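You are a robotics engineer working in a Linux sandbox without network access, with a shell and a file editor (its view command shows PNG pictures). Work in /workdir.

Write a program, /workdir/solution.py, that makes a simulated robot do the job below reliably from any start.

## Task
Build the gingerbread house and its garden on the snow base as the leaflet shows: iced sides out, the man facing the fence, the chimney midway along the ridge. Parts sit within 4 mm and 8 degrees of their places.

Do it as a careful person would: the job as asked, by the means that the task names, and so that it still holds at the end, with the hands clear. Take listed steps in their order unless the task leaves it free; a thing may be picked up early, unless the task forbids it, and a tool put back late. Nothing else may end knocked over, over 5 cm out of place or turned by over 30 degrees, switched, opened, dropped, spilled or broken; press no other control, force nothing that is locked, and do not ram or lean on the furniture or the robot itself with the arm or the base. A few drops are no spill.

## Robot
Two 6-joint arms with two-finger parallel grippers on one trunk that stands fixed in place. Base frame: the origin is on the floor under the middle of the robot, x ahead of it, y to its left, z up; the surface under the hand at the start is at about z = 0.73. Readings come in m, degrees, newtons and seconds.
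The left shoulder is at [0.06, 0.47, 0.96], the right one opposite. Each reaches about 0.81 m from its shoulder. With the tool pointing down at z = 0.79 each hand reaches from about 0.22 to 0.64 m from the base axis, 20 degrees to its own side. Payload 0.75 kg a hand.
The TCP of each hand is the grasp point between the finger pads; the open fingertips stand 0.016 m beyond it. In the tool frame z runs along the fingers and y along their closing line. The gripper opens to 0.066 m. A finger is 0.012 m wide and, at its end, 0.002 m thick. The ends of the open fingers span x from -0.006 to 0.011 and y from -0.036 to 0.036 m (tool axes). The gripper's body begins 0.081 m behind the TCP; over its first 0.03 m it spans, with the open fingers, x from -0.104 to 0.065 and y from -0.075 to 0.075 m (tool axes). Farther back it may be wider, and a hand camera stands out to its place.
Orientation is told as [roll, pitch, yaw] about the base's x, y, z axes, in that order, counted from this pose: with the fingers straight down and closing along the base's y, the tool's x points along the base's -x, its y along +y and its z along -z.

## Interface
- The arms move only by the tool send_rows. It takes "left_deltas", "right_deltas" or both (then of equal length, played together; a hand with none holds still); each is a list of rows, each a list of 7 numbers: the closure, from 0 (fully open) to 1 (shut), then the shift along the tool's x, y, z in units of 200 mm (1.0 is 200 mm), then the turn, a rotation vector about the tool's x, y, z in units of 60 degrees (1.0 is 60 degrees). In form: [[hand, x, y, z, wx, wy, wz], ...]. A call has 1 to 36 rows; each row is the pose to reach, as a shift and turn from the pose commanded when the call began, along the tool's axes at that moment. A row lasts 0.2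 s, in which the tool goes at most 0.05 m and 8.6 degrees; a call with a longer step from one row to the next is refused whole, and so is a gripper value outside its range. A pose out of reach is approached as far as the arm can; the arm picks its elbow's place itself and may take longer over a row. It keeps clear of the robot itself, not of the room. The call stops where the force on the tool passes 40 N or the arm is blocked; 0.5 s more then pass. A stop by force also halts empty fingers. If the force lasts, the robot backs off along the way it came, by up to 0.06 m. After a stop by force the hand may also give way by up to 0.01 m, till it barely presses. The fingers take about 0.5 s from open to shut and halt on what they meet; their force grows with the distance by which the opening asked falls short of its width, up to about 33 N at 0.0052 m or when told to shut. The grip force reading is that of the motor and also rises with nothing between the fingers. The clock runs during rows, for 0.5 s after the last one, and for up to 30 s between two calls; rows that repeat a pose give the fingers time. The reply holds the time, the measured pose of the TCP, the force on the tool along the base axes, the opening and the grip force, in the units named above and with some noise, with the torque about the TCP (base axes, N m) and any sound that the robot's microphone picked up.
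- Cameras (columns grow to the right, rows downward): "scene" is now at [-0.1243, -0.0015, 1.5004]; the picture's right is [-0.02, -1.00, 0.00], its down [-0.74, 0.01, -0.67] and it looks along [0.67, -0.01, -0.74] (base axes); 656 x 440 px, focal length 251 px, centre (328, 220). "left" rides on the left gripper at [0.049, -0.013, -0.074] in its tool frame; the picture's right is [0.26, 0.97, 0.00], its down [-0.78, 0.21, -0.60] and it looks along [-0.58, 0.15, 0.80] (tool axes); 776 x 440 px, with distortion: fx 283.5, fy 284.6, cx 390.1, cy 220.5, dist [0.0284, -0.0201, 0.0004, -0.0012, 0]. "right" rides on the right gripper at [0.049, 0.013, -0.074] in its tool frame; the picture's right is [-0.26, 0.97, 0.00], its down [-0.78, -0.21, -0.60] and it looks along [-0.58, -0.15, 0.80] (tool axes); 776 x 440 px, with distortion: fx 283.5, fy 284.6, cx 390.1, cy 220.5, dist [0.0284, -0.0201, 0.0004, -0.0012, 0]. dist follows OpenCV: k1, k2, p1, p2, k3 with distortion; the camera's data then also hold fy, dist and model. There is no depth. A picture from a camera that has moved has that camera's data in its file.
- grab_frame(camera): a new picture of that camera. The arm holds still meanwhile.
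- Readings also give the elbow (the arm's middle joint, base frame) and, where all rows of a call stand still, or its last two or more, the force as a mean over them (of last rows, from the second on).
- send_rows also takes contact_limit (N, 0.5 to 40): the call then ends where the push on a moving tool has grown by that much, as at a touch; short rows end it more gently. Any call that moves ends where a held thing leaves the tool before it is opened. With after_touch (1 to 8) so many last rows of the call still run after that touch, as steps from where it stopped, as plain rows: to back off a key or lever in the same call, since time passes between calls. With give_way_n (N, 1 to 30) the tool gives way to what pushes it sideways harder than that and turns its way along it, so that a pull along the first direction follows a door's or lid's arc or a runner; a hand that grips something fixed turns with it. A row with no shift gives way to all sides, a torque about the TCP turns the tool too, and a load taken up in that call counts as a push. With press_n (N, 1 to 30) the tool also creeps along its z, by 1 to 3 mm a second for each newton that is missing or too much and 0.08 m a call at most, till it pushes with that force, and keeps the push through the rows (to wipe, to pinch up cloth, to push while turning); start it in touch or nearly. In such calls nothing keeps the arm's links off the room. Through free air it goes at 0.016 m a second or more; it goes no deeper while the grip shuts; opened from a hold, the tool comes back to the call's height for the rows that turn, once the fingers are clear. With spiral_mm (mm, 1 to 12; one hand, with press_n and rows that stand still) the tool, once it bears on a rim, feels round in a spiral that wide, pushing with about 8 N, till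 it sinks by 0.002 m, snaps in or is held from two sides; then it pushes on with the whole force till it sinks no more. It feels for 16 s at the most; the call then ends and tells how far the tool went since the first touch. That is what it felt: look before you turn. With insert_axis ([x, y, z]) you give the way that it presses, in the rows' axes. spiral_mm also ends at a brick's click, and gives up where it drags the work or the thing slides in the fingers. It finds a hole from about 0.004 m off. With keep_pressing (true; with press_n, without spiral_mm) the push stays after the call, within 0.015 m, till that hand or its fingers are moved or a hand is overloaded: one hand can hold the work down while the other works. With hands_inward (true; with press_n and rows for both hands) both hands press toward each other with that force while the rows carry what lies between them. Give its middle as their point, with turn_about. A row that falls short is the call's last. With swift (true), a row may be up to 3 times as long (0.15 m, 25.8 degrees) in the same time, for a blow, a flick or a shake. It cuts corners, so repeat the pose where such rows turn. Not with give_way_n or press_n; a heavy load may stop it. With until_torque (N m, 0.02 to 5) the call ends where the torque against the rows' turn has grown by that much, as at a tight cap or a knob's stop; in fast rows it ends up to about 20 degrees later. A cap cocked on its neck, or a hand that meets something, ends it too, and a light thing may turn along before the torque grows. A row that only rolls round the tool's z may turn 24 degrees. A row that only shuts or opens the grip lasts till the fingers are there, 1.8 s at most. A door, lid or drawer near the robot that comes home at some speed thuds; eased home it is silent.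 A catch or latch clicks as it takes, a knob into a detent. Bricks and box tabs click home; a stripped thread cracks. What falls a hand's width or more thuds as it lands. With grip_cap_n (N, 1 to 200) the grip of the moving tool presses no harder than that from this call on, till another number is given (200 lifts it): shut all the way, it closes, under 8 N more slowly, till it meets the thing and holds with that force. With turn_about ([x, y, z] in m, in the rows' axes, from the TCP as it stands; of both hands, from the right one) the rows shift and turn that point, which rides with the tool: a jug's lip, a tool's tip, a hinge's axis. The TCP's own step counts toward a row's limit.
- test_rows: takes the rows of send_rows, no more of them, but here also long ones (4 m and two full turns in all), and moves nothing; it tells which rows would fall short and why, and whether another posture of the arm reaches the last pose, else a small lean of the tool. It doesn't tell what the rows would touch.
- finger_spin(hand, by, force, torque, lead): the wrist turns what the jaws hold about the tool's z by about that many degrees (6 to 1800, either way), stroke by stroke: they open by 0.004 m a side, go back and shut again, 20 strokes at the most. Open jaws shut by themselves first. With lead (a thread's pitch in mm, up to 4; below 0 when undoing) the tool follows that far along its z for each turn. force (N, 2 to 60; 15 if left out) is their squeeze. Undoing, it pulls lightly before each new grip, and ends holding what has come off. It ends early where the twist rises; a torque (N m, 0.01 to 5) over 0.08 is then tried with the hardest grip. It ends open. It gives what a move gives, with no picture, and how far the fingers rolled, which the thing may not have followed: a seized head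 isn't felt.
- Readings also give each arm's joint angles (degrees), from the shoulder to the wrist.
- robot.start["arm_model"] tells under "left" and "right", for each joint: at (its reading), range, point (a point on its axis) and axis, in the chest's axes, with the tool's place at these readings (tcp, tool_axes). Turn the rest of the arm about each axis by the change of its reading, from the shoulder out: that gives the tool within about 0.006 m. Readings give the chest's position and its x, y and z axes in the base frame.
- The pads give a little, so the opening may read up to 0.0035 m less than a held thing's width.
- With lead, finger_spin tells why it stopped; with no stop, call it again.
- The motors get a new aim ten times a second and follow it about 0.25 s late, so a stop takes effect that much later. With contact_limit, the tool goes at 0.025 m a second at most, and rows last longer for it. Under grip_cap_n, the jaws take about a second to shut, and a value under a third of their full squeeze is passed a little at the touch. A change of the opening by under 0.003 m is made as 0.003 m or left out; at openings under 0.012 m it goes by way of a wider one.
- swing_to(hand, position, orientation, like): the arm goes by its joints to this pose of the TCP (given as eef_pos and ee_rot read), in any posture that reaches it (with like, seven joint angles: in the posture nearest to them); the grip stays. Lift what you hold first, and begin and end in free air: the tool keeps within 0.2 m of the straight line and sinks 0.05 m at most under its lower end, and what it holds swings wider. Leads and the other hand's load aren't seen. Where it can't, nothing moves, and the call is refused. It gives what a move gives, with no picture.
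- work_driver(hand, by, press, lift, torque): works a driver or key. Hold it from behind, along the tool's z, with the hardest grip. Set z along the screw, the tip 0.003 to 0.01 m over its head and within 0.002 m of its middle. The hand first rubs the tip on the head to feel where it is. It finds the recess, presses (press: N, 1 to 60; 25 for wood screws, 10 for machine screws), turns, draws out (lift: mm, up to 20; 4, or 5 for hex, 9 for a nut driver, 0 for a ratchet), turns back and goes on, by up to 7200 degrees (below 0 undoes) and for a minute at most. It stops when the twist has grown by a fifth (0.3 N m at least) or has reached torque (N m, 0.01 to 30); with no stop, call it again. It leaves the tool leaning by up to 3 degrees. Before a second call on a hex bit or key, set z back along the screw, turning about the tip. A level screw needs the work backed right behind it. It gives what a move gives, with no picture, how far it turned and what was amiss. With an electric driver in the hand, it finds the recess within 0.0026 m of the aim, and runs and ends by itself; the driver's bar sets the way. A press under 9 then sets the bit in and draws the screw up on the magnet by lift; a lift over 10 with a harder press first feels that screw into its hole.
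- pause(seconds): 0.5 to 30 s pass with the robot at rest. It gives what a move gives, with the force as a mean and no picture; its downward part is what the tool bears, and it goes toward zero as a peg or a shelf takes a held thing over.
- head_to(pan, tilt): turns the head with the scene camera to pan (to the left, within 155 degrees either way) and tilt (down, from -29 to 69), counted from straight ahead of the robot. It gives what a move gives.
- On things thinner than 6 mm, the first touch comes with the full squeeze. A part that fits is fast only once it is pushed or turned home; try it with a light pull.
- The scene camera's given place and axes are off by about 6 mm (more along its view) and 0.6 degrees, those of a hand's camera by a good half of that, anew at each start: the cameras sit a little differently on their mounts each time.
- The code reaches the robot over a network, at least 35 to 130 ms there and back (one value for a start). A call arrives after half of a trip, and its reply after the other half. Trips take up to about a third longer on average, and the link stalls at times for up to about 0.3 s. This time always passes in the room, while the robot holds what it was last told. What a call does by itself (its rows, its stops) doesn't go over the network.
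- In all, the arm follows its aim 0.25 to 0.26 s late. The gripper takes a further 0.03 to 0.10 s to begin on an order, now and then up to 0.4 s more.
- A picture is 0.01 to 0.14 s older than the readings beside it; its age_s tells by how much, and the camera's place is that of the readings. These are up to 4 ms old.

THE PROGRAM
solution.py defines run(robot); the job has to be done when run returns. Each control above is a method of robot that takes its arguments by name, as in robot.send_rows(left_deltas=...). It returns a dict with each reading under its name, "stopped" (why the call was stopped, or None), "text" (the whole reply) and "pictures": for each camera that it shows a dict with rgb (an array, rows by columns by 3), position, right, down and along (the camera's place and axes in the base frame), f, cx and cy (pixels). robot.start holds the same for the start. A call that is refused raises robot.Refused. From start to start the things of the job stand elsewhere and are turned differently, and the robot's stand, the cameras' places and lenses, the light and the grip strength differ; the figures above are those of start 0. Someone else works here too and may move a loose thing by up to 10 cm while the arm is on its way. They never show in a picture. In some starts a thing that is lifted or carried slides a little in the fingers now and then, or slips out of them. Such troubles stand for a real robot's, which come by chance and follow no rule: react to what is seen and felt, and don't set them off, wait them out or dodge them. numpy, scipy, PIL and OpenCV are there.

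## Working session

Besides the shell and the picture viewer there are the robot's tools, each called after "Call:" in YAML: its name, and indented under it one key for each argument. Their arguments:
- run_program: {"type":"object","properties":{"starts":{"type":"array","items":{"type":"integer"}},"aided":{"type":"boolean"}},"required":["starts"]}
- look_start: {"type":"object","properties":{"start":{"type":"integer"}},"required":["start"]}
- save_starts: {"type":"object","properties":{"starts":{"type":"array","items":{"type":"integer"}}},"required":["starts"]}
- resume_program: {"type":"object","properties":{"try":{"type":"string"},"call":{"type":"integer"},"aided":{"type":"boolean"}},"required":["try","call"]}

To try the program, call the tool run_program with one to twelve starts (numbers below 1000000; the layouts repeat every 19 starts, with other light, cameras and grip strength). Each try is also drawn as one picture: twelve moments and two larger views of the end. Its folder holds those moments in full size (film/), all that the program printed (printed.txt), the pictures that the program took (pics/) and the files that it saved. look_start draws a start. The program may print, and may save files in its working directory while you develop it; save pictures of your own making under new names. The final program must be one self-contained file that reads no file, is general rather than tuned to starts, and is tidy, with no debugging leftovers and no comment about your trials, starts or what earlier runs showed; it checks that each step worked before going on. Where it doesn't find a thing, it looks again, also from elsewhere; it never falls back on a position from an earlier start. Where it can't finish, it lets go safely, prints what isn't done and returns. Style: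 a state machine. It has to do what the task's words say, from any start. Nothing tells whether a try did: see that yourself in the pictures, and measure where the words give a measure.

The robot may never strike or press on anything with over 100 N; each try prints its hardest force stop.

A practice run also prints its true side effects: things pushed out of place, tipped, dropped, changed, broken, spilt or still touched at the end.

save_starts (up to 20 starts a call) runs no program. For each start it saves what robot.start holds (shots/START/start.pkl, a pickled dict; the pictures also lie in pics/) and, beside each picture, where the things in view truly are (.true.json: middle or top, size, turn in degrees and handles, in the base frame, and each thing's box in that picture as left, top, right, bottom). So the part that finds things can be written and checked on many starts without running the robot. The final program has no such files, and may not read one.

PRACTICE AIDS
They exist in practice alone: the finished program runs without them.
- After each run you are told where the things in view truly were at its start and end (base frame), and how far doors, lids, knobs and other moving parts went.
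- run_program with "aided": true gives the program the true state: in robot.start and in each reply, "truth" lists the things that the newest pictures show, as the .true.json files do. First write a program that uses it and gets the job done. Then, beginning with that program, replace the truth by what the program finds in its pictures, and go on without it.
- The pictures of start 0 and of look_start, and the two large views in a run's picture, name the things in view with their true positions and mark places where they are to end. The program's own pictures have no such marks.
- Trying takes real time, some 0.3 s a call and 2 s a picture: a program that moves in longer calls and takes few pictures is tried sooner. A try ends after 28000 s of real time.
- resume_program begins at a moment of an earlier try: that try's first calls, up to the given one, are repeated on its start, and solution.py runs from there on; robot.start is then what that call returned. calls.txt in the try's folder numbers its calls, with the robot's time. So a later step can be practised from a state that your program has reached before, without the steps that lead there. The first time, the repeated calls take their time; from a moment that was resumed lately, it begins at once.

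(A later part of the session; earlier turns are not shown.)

```bash
cd /workdir && cat src/h_builder.py
```

```text
# ---------------------------------------------------------------- the state machine

PARKED = {name: shift(250, side * 520, 1050) @ pose(FINGERS_DOWN) for name, side in zip(HANDS, (1, -1))}
HEAD_POSES = ((0, 48), (12, 42), (-12, 54))
GRIP_FORCE = {"wall": 20, "front gable": 20, "back gable": 20, "roof": 20, "lollipop": 12}
LIGHT_GRIP_FORCE = 15
RECKONING_ERRORS = (ArithmeticError, LookupError, TypeError, ValueError)
PAD_STIFFNESS = 5.0  # N/mm; fingers that are told to shut fully meet a thin part with their whole force


def shake(count, degrees):
    """A small circling of the wrist over some rows, which dies away at the end."""
    phase = np.arange(count) * 2 * np.pi / 4.5
    size = np.radians(degrees) * np.clip((count - 1 - np.arange(count)) / 2, 0, 1)
    return np.outer(size * np.cos(phase), np.eye(6)[3]) + np.outer(size * np.sin(phase), np.eye(6)[4])


def differ(a, b, distance, angle):
    return (np.array(gap(a, b)) > (distance, angle)).any()


class Builder:
    """Each state is a method that does one step, checks it and returns the next state."""

    def __init__(self, robot):
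        self.world, self.spots, self.attempts, self.misses = World(), house() + garden(), Counter(), Counter()
        self.rig = Rig(robot, self.world)
        self.wanted = self.spot = self.part = self.hand = self.grasp = self.hold = self.variant = self.search = None
        self.passes = self.jams = 0

    def run(self, state):
        while state:
            try:
                state = state()
            except (Blocked, *RECKONING_ERRORS) as trouble:
                print("blocked:", trouble)
                state = self.back_off
            except Dropped:
                print("dropped:", self.part.name)
                state = self.note_drop
        for spot in self.spots:
            if not spot.done:
                print("not done:", spot.name)

    # ---- helpers

    def may(self, attempt, times):
        """Counts an attempt, and tells whether it is within its allowance."""
        self.attempts[attempt] += 1
        return self.attempts[attempt] <= times

    def again(self, attempt, times):
        """The same for an attempt within the present try at a place."""
        return self.may((attempt, self.wanted, self.wanted.tries), times)

    def travel(self, hand, goal, opening=None):
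        """Takes a hand to a pose by a clear way; its fingers narrow at the start or widen at the end."""
        other = self.world.other(hand)
        try:
            path = route(self.rig, hand, goal)
        except Blocked:
            if other.held or goal is PARKED[hand.name]:
                raise
            self.park(other)
            path = route(self.rig, hand, goal)
        widen = opening is not None and opening > hand.opening + 2
        if opening is not None and not widen:
            self.rig.set_opening(hand, opening)
        if differ(hand.tool.world(), goal, 1, 1):
            self.rig.play({hand: paced(hand.name, path, 22.0 if hand.held else 35.0)})
        if widen:
            self.rig.grip(hand, opening)

    def park(self, *hands):
        for hand in sorted(hands, key=lambda hand: -hand.tool.world()[2, 3]):
            if gap(hand.tool.world(), PARKED[hand.name])[0] > 60:
                self.travel(hand, PARKED[hand.name])

    def withdraw(self, hand, way):
        tool = shift(*way) @ hand.tool.world()
        self.rig.glide(hand, leaned(hand, tool, tool[:3, 3], elbow=26.0)[0], pace=6.0)

    def squeeze(self, hand):
        """Shuts the fingers on the part; tells whether they hold something of its width."""
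        force = GRIP_FORCE.get(self.part.name, LIGHT_GRIP_FORCE)
        with suppress(Blocked):
            self.rig.grip(hand, min(hand.grasp.width, 6) - force / PAD_STIFFNESS, grip_cap_n=force)
        return hand.grips() and -7 < hand.opening - hand.grasp.width < 5 + 0.4 * hand.grasp.give

    def draw_off(self, hand):
        self.withdraw(hand, -hand.tool.world()[:3, 2] * (hand.grasp.depth(self.part) + 15))

    def let_go(self, hand):
        hand.held = None
        self.rig.grip(hand, hand.grasp.opening)
        self.draw_off(hand)

    def study(self, hands, *things):
        """Takes pictures with the hands' cameras; returns the evidence for each of the things."""
        for hand in hands:
            self.rig.look(hand)
            if not hand.held and hand.opening > 60 and hand.calibrations < 3:
                hand.calibrations += self.world.calibrate(hand)
        return [self.world.observe(hands, thing, self.world.slacks(thing)) for thing in things]

    def has_moved(self, thing):
        """Whether the head's picture speaks against a large thing being where it was."""
        return self.world.match(self.rig.look_around(), thing, lying(3, 1)).evidence < -5

    def study_seat(self):
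        """Looks with both hands' cameras; returns the evidence for the base, each built mate and the part."""
        spot = self.spot
        landmarks = [other.part for other in self.spots if other.done and other in (*spot.mates, *spot.close)]
        return self.study(list(self.world.hands.values()), self.world.base, *landmarks, self.part)

    def peer(self, points, weights, earlier):
        """Looks at weighted points from a side that earlier cameras didn't; returns the hand that looked."""
        world = self.world
        for hand, tool in plan_look(world, points, weights, [camera[:3, 3] for camera in earlier])[:5]:
            with suppress(NoWay):
                self.travel(hand, tool, FULL_OPENING)
                self.study([hand], world.base, *world.racks.values(), world.mat)
                return hand
        raise NoWay("no view of the place")

    def watch(self, tools, place):
        """Sends the idle hand to where it sees the part at a place, clear of the other's poses."""
        for vantage in plan_watch(self.world, self.hand, self.part, place, tools)[:6]:
            with suppress(NoWay):
                return self.travel(self.world.other(self.hand), vantage, FULL_OPENING)

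    def set_pin(self, pin):
        """Lowers a hand's shut finger tips from just over the base into their slot."""
        hand, base, rig = pin.hand, self.world.base, self.rig
        for _ in range(4):
            over = shift(z=9) @ pin.tool(base.world())
            rig.settle(hand, over, TIP, (2, 1, 3))
            rig.nudge(hand, TIP, carry(over, TIP), [Z, (base.world() @ pin.slot)[:3, 0]], 1.0)
            rig.glide(hand, shift(z=-11.5) @ over, pace=4.0, free=False)
            pin.seat = pin.level = max(pin.height(base), -6.5)
            if pin.seat < -2:
                return
            rig.glide(hand, shift(z=5) @ over, pace=4.0)
            self.study([hand], base)
        self.misses[pin.name] += 1
        raise Blocked("the finger tips miss the slot")

    def drag(self, pins, path):
        """Takes the pins along a path of the base in short stretches; tells whether they stayed in their slots."""
        base = self.world.base
        for first in range(0, len(path), 3):
            if not all(pin.engaged(base) for pin in pins):
                break
            stretch = path[first:first + 3]
            self.rig.play({pin.hand: pin.follow(base, stretch) for pin in pins}, free=False)
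            base.settle(base.parent, inverse(base.parent.world()) @ stretch[-1], lying(8, 4))
            for pin in pins:
                pin.bear_lightly(base)
        return all(pin.engaged(base) for pin in pins)

    def pull_pins(self, pins):
        """Lifts the finger tips out of their slots; where they stick, the shoulder alone pulls on."""
        rig, hands = self.rig, [pin.hand for pin in pins]
        lines = {hand: rig.line(hand, shift(z=35) @ hand.tool.world()) for hand in hands}
        rig.play({hand: paced(hand.name, line, 8.0) for hand, line in lines.items()}, free=False)
        for pin in pins * 2:
            if pin.height(self.world.base) < 10:
                rig.sink(pin.hand, carry(pin.hand.tool.world(), TIP), -25)
        if min(pin.height(self.world.base) for pin in pins) < 10:
            raise Blocked("the finger tips stick in the slot")

    def obstacles(self, part):
        return Obstacles(scenery(self.world, [part] + [spot.part for spot in self.spot.close if spot.done]))

    def targets(self):
        """The place that is to be filled, and the free ones where its part may stop over."""
        return [self.wanted] + [spot for spot in self.wanted.stopovers if not spot.done]

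    def grip_tool(self, back=0.0):
        """The tool's pose for gripping the part, or so far back from it."""
        tool = taking(self.hand, self.part, self.grasp)[0] @ shift(z=-back)
        return leaned(self.hand, tool, tool[:3, 3], elbow=28.0)[0]

    def seat(self, back=0.0):
        """The part's pose so far back from where it is to be let go."""
        return self.world.base.world() @ shift(*self.spot.drift()) @ self.spot.short(self.variant, back)

    def seat_tool(self, back):
        tool = self.seat(back) @ inverse(self.part.local)
        return leaned(self.hand, tool, carry(self.seat(back), self.spot.lead), elbow=24.0)[0]

    def short_of_seat(self):
        """How far the held part's lead is from its seat: along its way in, and across it."""
        miss = carry(inverse(self.seat()) @ self.part.world(), self.spot.lead) - self.spot.lead
        return -miss @ self.spot.way, np.linalg.norm(np.cross(miss, self.spot.way))

    def hold_changed(self):
        return differ(inverse(self.hold) @ shift(*TIP), inverse(self.part.local) @ shift(*TIP), 4, 8)

    def way_out(self):
        """The direction in which the part comes free."""
        seated = max(self.spot.error(self.part, self.world.base)) < 20
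        return -self.part.world()[:3, :3] @ self.spot.way if seated else Z

    def reopen(self, spot, located):
        """Puts a disturbed place back on the list, unless something that is built rests on its part."""
        if not any(other.done and spot in other.mates for other in self.spots):
            spot.done, spot.part.located = False, located

    def onward(self):
        return self.steer if self.world.holder() else self.choose

    # ---- states: getting ready

    def survey(self):
        """Finds the mat, the racks and the base in the head's picture, from another angle if need be."""
        world = self.world
        if not self.may("survey", 12):
            return self.finish
        self.park(*world.hands.values())
        head = self.rig.look_around(*HEAD_POSES[(self.attempts["survey"] - 1) % len(HEAD_POSES)])
        world.observe([head], world.mat)
        for thing in (*world.racks.values(), world.base):
            if not thing.located or world.observe([head], thing, world.slacks(thing)[:2]) < -2:
                guesses = [shift(x, y) @ thing.local for x, y in disc(0, 0, 75, 8)]
                guesses += [thing.local @ turn(Z, yaw) for yaw in range(0, 360, 20) if thing is world.base or not yaw]
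                thing.located = world.hunt([head], thing, guesses, lying(45, 7)) > 5 or thing is not world.base
        if not world.base.located:
            return self.survey
        return self.steer if world.holder() else self.take_bearings

    def take_bearings(self):
        """Learns each arm's errors by looking at its rack and at the base."""
        world = self.world
        for hand, rack in zip(world.hands.values(), world.racks.values()):
            for thing, height, swivel in ((rack, 200, 0), (world.base, 150, 35), (world.base, 110, -35)):
                point = thing.world()[:3, 3] - 45 * unit((thing.centre() - SHOULDER[hand.name]) * (1, 1, 0))
                built = thing is world.base and any(spot.done for spot in self.spots)
                self.travel(hand, above(hand, point, height + 90 * built, swivel), FULL_OPENING)
                evidence, = self.study([hand], thing)
            if evidence <= 0:
                world.base.located = False
                return self.survey
            self.park(hand)
        world.mat_edge = min(world.mat_edge, world.mat.world()[0, 3] - MAT_SIZE[0] / 2)
        return self.choose

    def choose(self):
        """Takes up the leaflet's next step, with the part and the grasp that suit it best."""
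        world = self.world
        due = (spot for spot in self.spots if not spot.done and spot.ready())
        spot = self.spot = self.wanted = next((spot for spot in due if spot.tries < spot.most_tries), None)
        if spot is None:
            return self.review if self.may("review", 2) else self.finish
        used = [other.part for other in self.spots if other.done]
        parts = [part for part in world.parts if part.name == spot.kind and part not in used]
        self.part = next((part for part in parts if not part.located and part.searches < 3), None)
        if self.part:
            return self.begin_search
        parts = [part for part in parts if part.located]
        if parts and differ(world.base.world(), stage(world, spot.hand), 22, 8) and self.may(("slide", spot.hand), 9):
            return self.slide_base
        spot.tries += 1
        self.passes = 0
        plans = [(*plan_pick(world, part, spot, self.obstacles(part)), part) for part in parts]
        _, found, part = min(plans, key=lambda plan: plan[0] - 50 * (plan[2] is spot.part), default=(0, None, None))
        if found is None:
            return self.choose
        spot.part, self.part, (self.hand, self.grasp) = part, part, found
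        return self.approach

    def slide_base(self):
        """Turns and shifts the base toward where the hand that builds next can reach all places."""
        world = self.world
        path, pins = plan_slide(world, stage(world, self.spot.hand), self.spots, self.misses)
        self.park(*world.hands.values())
        for pin in pins:
            for height in (45, 16):
                self.travel(pin.hand, shift(z=height) @ pin.tool(world.base.world()), 0.0)
                if self.study([pin.hand], world.base)[0] <= 0:
                    return self.survey
            self.set_pin(pin)
        path = [world.base.world() @ inverse(path[0]) @ base for base in path]
        goal = path[-1]
        for _ in range(2):
            seen = self.drag(pins, path) and self.study([pin.hand for pin in pins], world.base)[0] > 0
            if not seen or not differ(world.base.world(), goal, 8, 3):
                break
            onward = goal @ inverse(world.base.world()) @ path[-1]
            path = [blend(path[-1], onward, share) for share in (0.3, 0.6, 0.9)]
        self.pull_pins(pins)
        evidence, = self.study([pin.hand for pin in pins], world.base)
        self.park(*world.hands.values())
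        return self.survey if evidence <= 0 or self.has_moved(world.mat) else self.choose

    # ---- states: finding a part

    def begin_search(self):
        """Takes hints from the head's picture of where a missing part may be."""
        world, part = self.world, self.part
        cameras = self.search.cameras if part.searches else []
< truncated lines 302-322 >
...4, 8), 4)
        for _ in range(2):
            clues.append(world.clues(self.peer(points, np.ones(len(points)), [clue.camera for clue in clues])))
        part.located = world.identify(part, clues, near, self.search.berths) > 15
        if not part.located:
            return self.scan
        if max(spot.error(part, world.base)) > 12:
            return self.choose
        part.settle(world.base, inverse(world.base.world()) @ part.world(), spread(2, 3), shift(*part.middle))
        spot.part = part
        return self.inspect

    # ---- states: taking a part

    def approach(self):
        """Looks at the part from some way off and from just over it."""
        world, hand, part = self.world, self.hand, self.part
        giver, before = world.holder(), part.local
        for backs, least in (((45, 25, 8), -3), ((8,), 0)):
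            tools = [self.grip_tool(self.grasp.depth(part) + back) for back in backs]
            reachable = (tool for tool in tools if joint_margin(hand.solve(tool)) > -2)
            self.travel(hand, next(reachable, tools[0]), self.grasp.opening)
            things = [part] if giver else [part.parent, part]
            evidence = self.study([hand, giver] if giver else [hand], *things)
            if evidence[-1] <= least and not giver:
                if evidence[0] < -5 and self.may(("survey for", part), 1):
                    return self.survey
                part.located, part.searches = False, 0
                return self.choose
            if differ(before @ shift(*part.middle), part.local @ shift(*part.middle), 9, 15):
                return self.onward()
        if not giver and self.wanted.holds(part, world.base, -1):
            return self.inspect
        if differ(tools[0], self.grip_tool(self.grasp.depth(part) + 8), 14, 20):
            return self.approach if self.again("approach", 2) else self.onward()
        fits = giver or squeezing_in(hand, part, self.grasp, self.obstacles(part)) < np.inf
        return self.grip if fits else self.choose

    def grip(self):
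        """Closes on the part, gets it clear and sees how it sits between the fingers."""
        hand, part, grasp, rig = self.hand, self.part, self.grasp, self.rig
        giver, tool, way_out = self.world.holder(), self.grip_tool(), self.way_out()
        rig.feel(hand, tool @ shift(z=-6), pace=5.0)
        if grasp.sink:
            rig.settle(hand, tool @ shift(z=-6), TIP, (2, 1, 3))
            for more in (0, 2.5, 5):
                if not more or hand.push[2] < 3.5:
                    rig.feel(hand, shift(z=-grasp.sink - more) @ tool, pace=3.0, free=False)
        else:
            rig.feel(hand, tool)
            rig.settle(hand, tool, TIP, (1.5, 1.2, 1.5), 2)
        hand.held, hand.grasp = giver and part, grasp
        if not self.squeeze(hand):
            self.let_go(hand)
            return self.onward()
        planned = grasp.tool @ shift(*TIP)
        slip = to_twist(inverse(planned) @ inverse(part.world()) @ hand.tool.world() @ shift(*TIP))
        held = planned @ from_twist(slip * ((1, 0, 1, 1, 1, 1) if part.name == "lollipop" else (1, 0, 1, 0, 1, 0)))
        doubt = spread((1.2, 0.3, 1.2), (2, 2, 1) if grasp.final else 5)
        part.settle(hand.tool, shift(*TIP) @ inverse(held), doubt, held)
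        hand.held = part
        if giver:
            self.let_go(giver)
        elif grasp.sink:
            self.withdraw(hand, lifting(self.world, hand) * 32)
        else:
            self.withdraw(hand, way_out * (40 if part.name == "lollipop" else max(32, self.spot.depth + 8)))
        self.study([hand, giver] if giver else [hand], part)
        return self.steer

    def steer(self):
        """Decides whether the part can go to its place as it is held."""
        hand = self.hand = self.world.holder()
        self.hold, self.jams = self.part.local, 0
        if self.part.doubted and self.may(("present", self.part, self.wanted.tries, self.passes), 2):
            return self.present
        if not self.again("steer", 10):
            return self.set_down
        hold = Grasp(inverse(self.hold), hand.grasp.width, 0.0)
        for spot in self.targets() if hand.grasp.final else ():
            self.variant = placing(self.world, hand, spot, hold, self.obstacles(self.part))[1]
            if self.variant is not None:
                self.spot = spot
                return self.bring
        return self.hand_over if self.passes < 6 else self.set_down

    def present(self):
        """Shows a stray part's iced side to the other hand's camera, to be sure which way round it is held."""
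        hand, viewer = self.hand, self.world.other(self.hand)
        found = plan_showing(self.world, hand)
        if found:
            self.park(viewer)
            self.travel(hand, found[0])
            self.travel(viewer, found[1], FULL_OPENING)
            self.study([hand, viewer])
            self.part.doubted = self.world.rethink_hold(hand) <= 0 or gap(self.hold, self.part.local)[1] > 90
            self.park(viewer)
        return self.steer

    def hand_over(self):
        """Holds the part out to the other hand, for a better grasp."""
        giver, taker = self.hand, self.world.other(self.hand)
        self.passes += 1
        plans = (plan_handover(self.world, giver, spot, self.obstacles(self.part)) for spot in self.targets())
        found = next(filter(None, plans), None)
        if found is None:
            return self.set_down
        self.park(taker)
        self.travel(giver, found[1] @ inverse(self.part.local))
        self.hand, self.grasp = taker, found[0]
        return self.approach

    # ---- states: putting a part in its place

    def bring(self):
        """Makes sure that the base is still there, and carries the part to over its place."""
        if self.has_moved(self.world.base):
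            return self.survey
        self.travel(self.hand, self.seat_tool(self.spot.hover))
        return self.post

    def post(self):
        """Sends the idle hand to where it can watch the part go in, and checks how the part is held."""
        world, hand, part, spot = self.world, self.hand, self.part, self.spot
        tools = [self.seat_tool(back) for back in (spot.depth + 6, 0, spot.hover + 40)]
        tools.append(tools[1] @ shift(z=-hand.grasp.depth(part) - 20))
        self.watch(tools, self.seat(spot.depth + 6))
        base_seen, *mates_seen, part_seen = self.study_seat()
        if base_seen <= 0:
            return self.survey
        for mate, seen in zip(spot.mates, mates_seen):
            if seen < -20:
                self.reopen(mate, False)
        if not spot.ready():
            return self.set_down
        if part_seen <= 0 or part.doubted:
            part_seen = world.rethink_hold(hand)
            part.doubted = gap(self.hold, part.local)[1] > 90
        return self.align if part_seen > 0 and not self.hold_changed() else self.steer

    def align(self):
        """Lines the part up by eye, just short of where it engages."""
        hand, spot, rig = self.hand, self.spot, self.rig
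        if spot.hover > spot.depth + 25 and not self.jams:
            rig.glide(hand, self.seat_tool(spot.hover - 5), pace=5.0)
        rig.glide(hand, self.seat_tool(spot.depth + 6), pace=5.0)
        if self.study_seat()[-1] <= 0 or self.hold_changed():
            self.withdraw(hand, self.way_out() * 12)
            return self.steer
        for back in (3, 2.5, 2):
            rig.glide(hand, self.seat_tool(spot.depth + back), pace=3.0)
            if self.short_of_seat()[1] < 2:
                break
        lead, mouth = carry(self.part.local, spot.lead), carry(self.seat(spot.depth), spot.lead)
        if spot.kind != "lollipop":
            rig.nudge(hand, lead, mouth, [self.seat()[:3, :3] @ spot.way])
            return self.balance if spot.kind == "chimney" else self.insert
        rig.dip(hand, lead, mouth, 3.5)
        left, aside = self.short_of_seat()
        if left < spot.depth - 1.5 and aside < 4:
            return self.balance
        return self.align if self.again("dip", 8) else self.steer

    def insert(self):
        """Eases the part home in short pushes with a slight shake, and sees whether it is home."""
        hand, spot, rig = self.hand, self.spot, self.rig
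        stalls, left = 0, self.short_of_seat()[0]
        while left > 0.7 and stalls < 2:
            entering = left > spot.depth - 4 or stalls
            path = paced(hand.name, rig.line(hand, self.seat_tool(max(left - 8, -1.5))), 1.0 if entering else 2.5)
            path += path[-1:] * 6 * stalls
            rig.play({hand: path}, False, shake(len(path), (0.3 + 0.15 * (self.jams + stalls)) * bool(entering)))
            before, left = left, self.short_of_seat()[0]
            stalls = stalls + 1 if left > before - 3 else 0
        self.world.belief.loosen(self.world.base, lying(0.7, 0.3))
        if self.study_seat()[-1] < -3:
            self.withdraw(hand, self.way_out() * (spot.depth + 6))
            return self.steer
        self.jams += 1
        left = self.short_of_seat()[0]
        engaged = left < spot.depth - 4
        if left < 2.5 or engaged and self.jams > 4:
            return self.release
        if self.jams > 4:
            self.withdraw(hand, self.way_out() * 15)
            return self.steer
        return self.insert if engaged and self.jams % 2 else self.align

    def balance(self):
        """Lowers a part that nothing guides (chimney, lollipop) to just over its seat, and keeps it centred."""
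        hand, rig = self.hand, self.rig
        for _ in range(5):
            left = self.short_of_seat()[0]
            if left < 1:
                break
            rig.sink(hand, self.seat()[:3, 3], min(left, 3.0))
            rig.nudge(hand, self.part.local[:3, 3], self.seat()[:3, 3], [Z], 0.8)
        if self.study_seat()[-1] < -3 or self.short_of_seat()[0] > self.spot.depth - 4:
            self.withdraw(hand, Z * (self.spot.depth + 6))
            return self.steer
        rig.nudge(hand, self.part.local[:3, 3], self.seat()[:3, 3], [Z])
        return self.release

    def release(self):
        """Opens the fingers as far as there is room; if they are caught between two parts, it tries higher up."""
        hand, part, width = self.hand, self.part, self.hand.grasp.width
        obstacles = Obstacles(scenery(self.world, [part]))
        opening = next((width + more for more in (14, 11)
                        if obstacles.clearance(gripper(hand.tool.world(), width + more)) > 2), width + 7)
        hand.held = None
        self.rig.grip(hand, opening)
        if hand.opening < min(opening - 3, width + 4) and self.again("open", 2):
            self.squeeze(hand)
            self.withdraw(hand, self.way_out() * 6)
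            return self.release
        doubt = spread((0.8, 0.8, 0.4), 6) if part.name == "lollipop" else spread(1.2, 2.5)
        part.settle(self.world.base, shift(*self.spot.drift()) @ self.variant, doubt, shift(*self.spot.lead))
        self.draw_off(hand)
        return self.inspect

    def inspect(self):
        """Checks that the part sits as the leaflet shows."""
        part, spot = self.part, self.spot
        part.located, part.searches = self.study_seat()[-1] > 0, 0
        distance, angle = spot.error(part, self.world.base)
        spot.done = spot is self.wanted and part.located and spot.holds(part, self.world.base)
        if not spot.done and part.located and spot.kind == "roof" and distance < 12 and self.again("press", 2):
            return self.press
        if spot.kind == "lollipop" and part.located and spot.slant < angle < 15:
            spot.let_go[:2, 3] = 0.8 * spot.let_go[:2, 3] - 0.3 * unit(part.local[:2, 2])
        return self.choose

    def press(self):
        """Presses a roof panel that stands proud down onto its pegs."""
        hand, rig = self.world.hands[self.spot.hand], self.rig
        point = carry(self.part.world(), (0, 58, 3))
        tool = above(hand, point, 0.0) @ shift(*-TIP)
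        self.travel(hand, shift(z=30) @ tool, 0.0)
        self.study_seat()
        point, before = carry(self.part.world(), (0, 58, 3)), point
        rig.glide(hand, shift(*point - before + 4 * Z) @ tool, pace=6.0)
        goal = carry(self.world.base.world() @ self.spot.local, (0, 58, 3)) - 3 * Z
        path = paced(hand.name, rig.line(hand, shift(*goal - before) @ tool), 2.0)
        rig.play({hand: path + path[-1:] * 6}, False, shake(len(path) + 6, 0.4))
        self.withdraw(hand, 40 * Z)
        self.part.settle(self.world.base, self.spot.local, spread(1.5, 3), shift(*self.spot.lead))
        return self.inspect

    def review(self):
        """Looks the work over from three sides, and takes up again what has been disturbed."""
        world, cameras = self.world, []
        done = [spot for spot in self.spots if spot.done]
        evidence = np.zeros(len(done))
        for _ in range(3 * bool(done)):
            points = np.array([spot.part.centre() + 12 * Z for spot in done])
            hand = self.peer(points, 1 / (1 + evidence.clip(0) / 10), cameras)
            cameras.append(hand.camera.world())
            evidence += [world.observe([hand], spot.part, world.slacks(spot.part)) for spot in done]
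        for spot, seen in zip(done, evidence):
            if seen < -8 or not spot.holds(spot.part, world.base, 1):
                self.reopen(spot, seen > 0)
        return self.finish if all(spot.done for spot in done) else self.choose

    # ---- states: mishaps and the end

    def note_drop(self):
        """Gives up a part that has left the fingers as missing, near where it fell."""
        self.world.lose(self.part)
        for hand in self.world.hands.values():
            hand.held = None
        self.withdraw(self.hand, 25 * Z)
        return self.choose

    def set_down(self):
        """Lowers the held part onto a free patch and lets go of it."""
        hand = self.world.holder()
        found = plan_set_down(self.world, hand)
        if found is None:
            raise NoWay("no free patch to set the part down on")
        self.travel(hand, shift(z=30) @ found[0])
        self.rig.glide(hand, found[0], pace=4.0, free=False)
        self.world.lose(self.part)
        self.let_go(hand)
        return self.begin_search

    def back_off(self):
        """Draws both hands back from whatever stopped them."""
        if not self.may("mishap", 30):
            return self.finish if self.may("finish", 3) else None
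        for hand in self.world.hands.values():
            with suppress(Blocked):
                self.withdraw(hand, 35 * (self.way_out() if hand.held else unit(Z - 2 * hand.tool.world()[:3, 2])))
        return self.onward()

    def finish(self):
        """Lets go of what is still held, and takes the hands clear."""
        if self.world.holder():
            self.set_down()
        self.park(*self.world.hands.values())


def run(robot):
    builder = Builder(robot)
    builder.run(builder.survey)
```

```bash
cd /workdir && python3 show.py 061_start346 485,487,564,479 1 2 - && ls runs/061_start346 | head -20; grep -n "lollipop" runs/061_start346/*.txt | grep -v trace | head
```

```text
calls.txt
film
film.png
log.pkl
pics
printed.txt
solution.py
trace.txt
runs/061_start346/printed.txt:1:NOTES 499 stopped in row 6 (right hand): the; 506 hand lolli; 522 hand lolli; 634 not done: left lollipop
```

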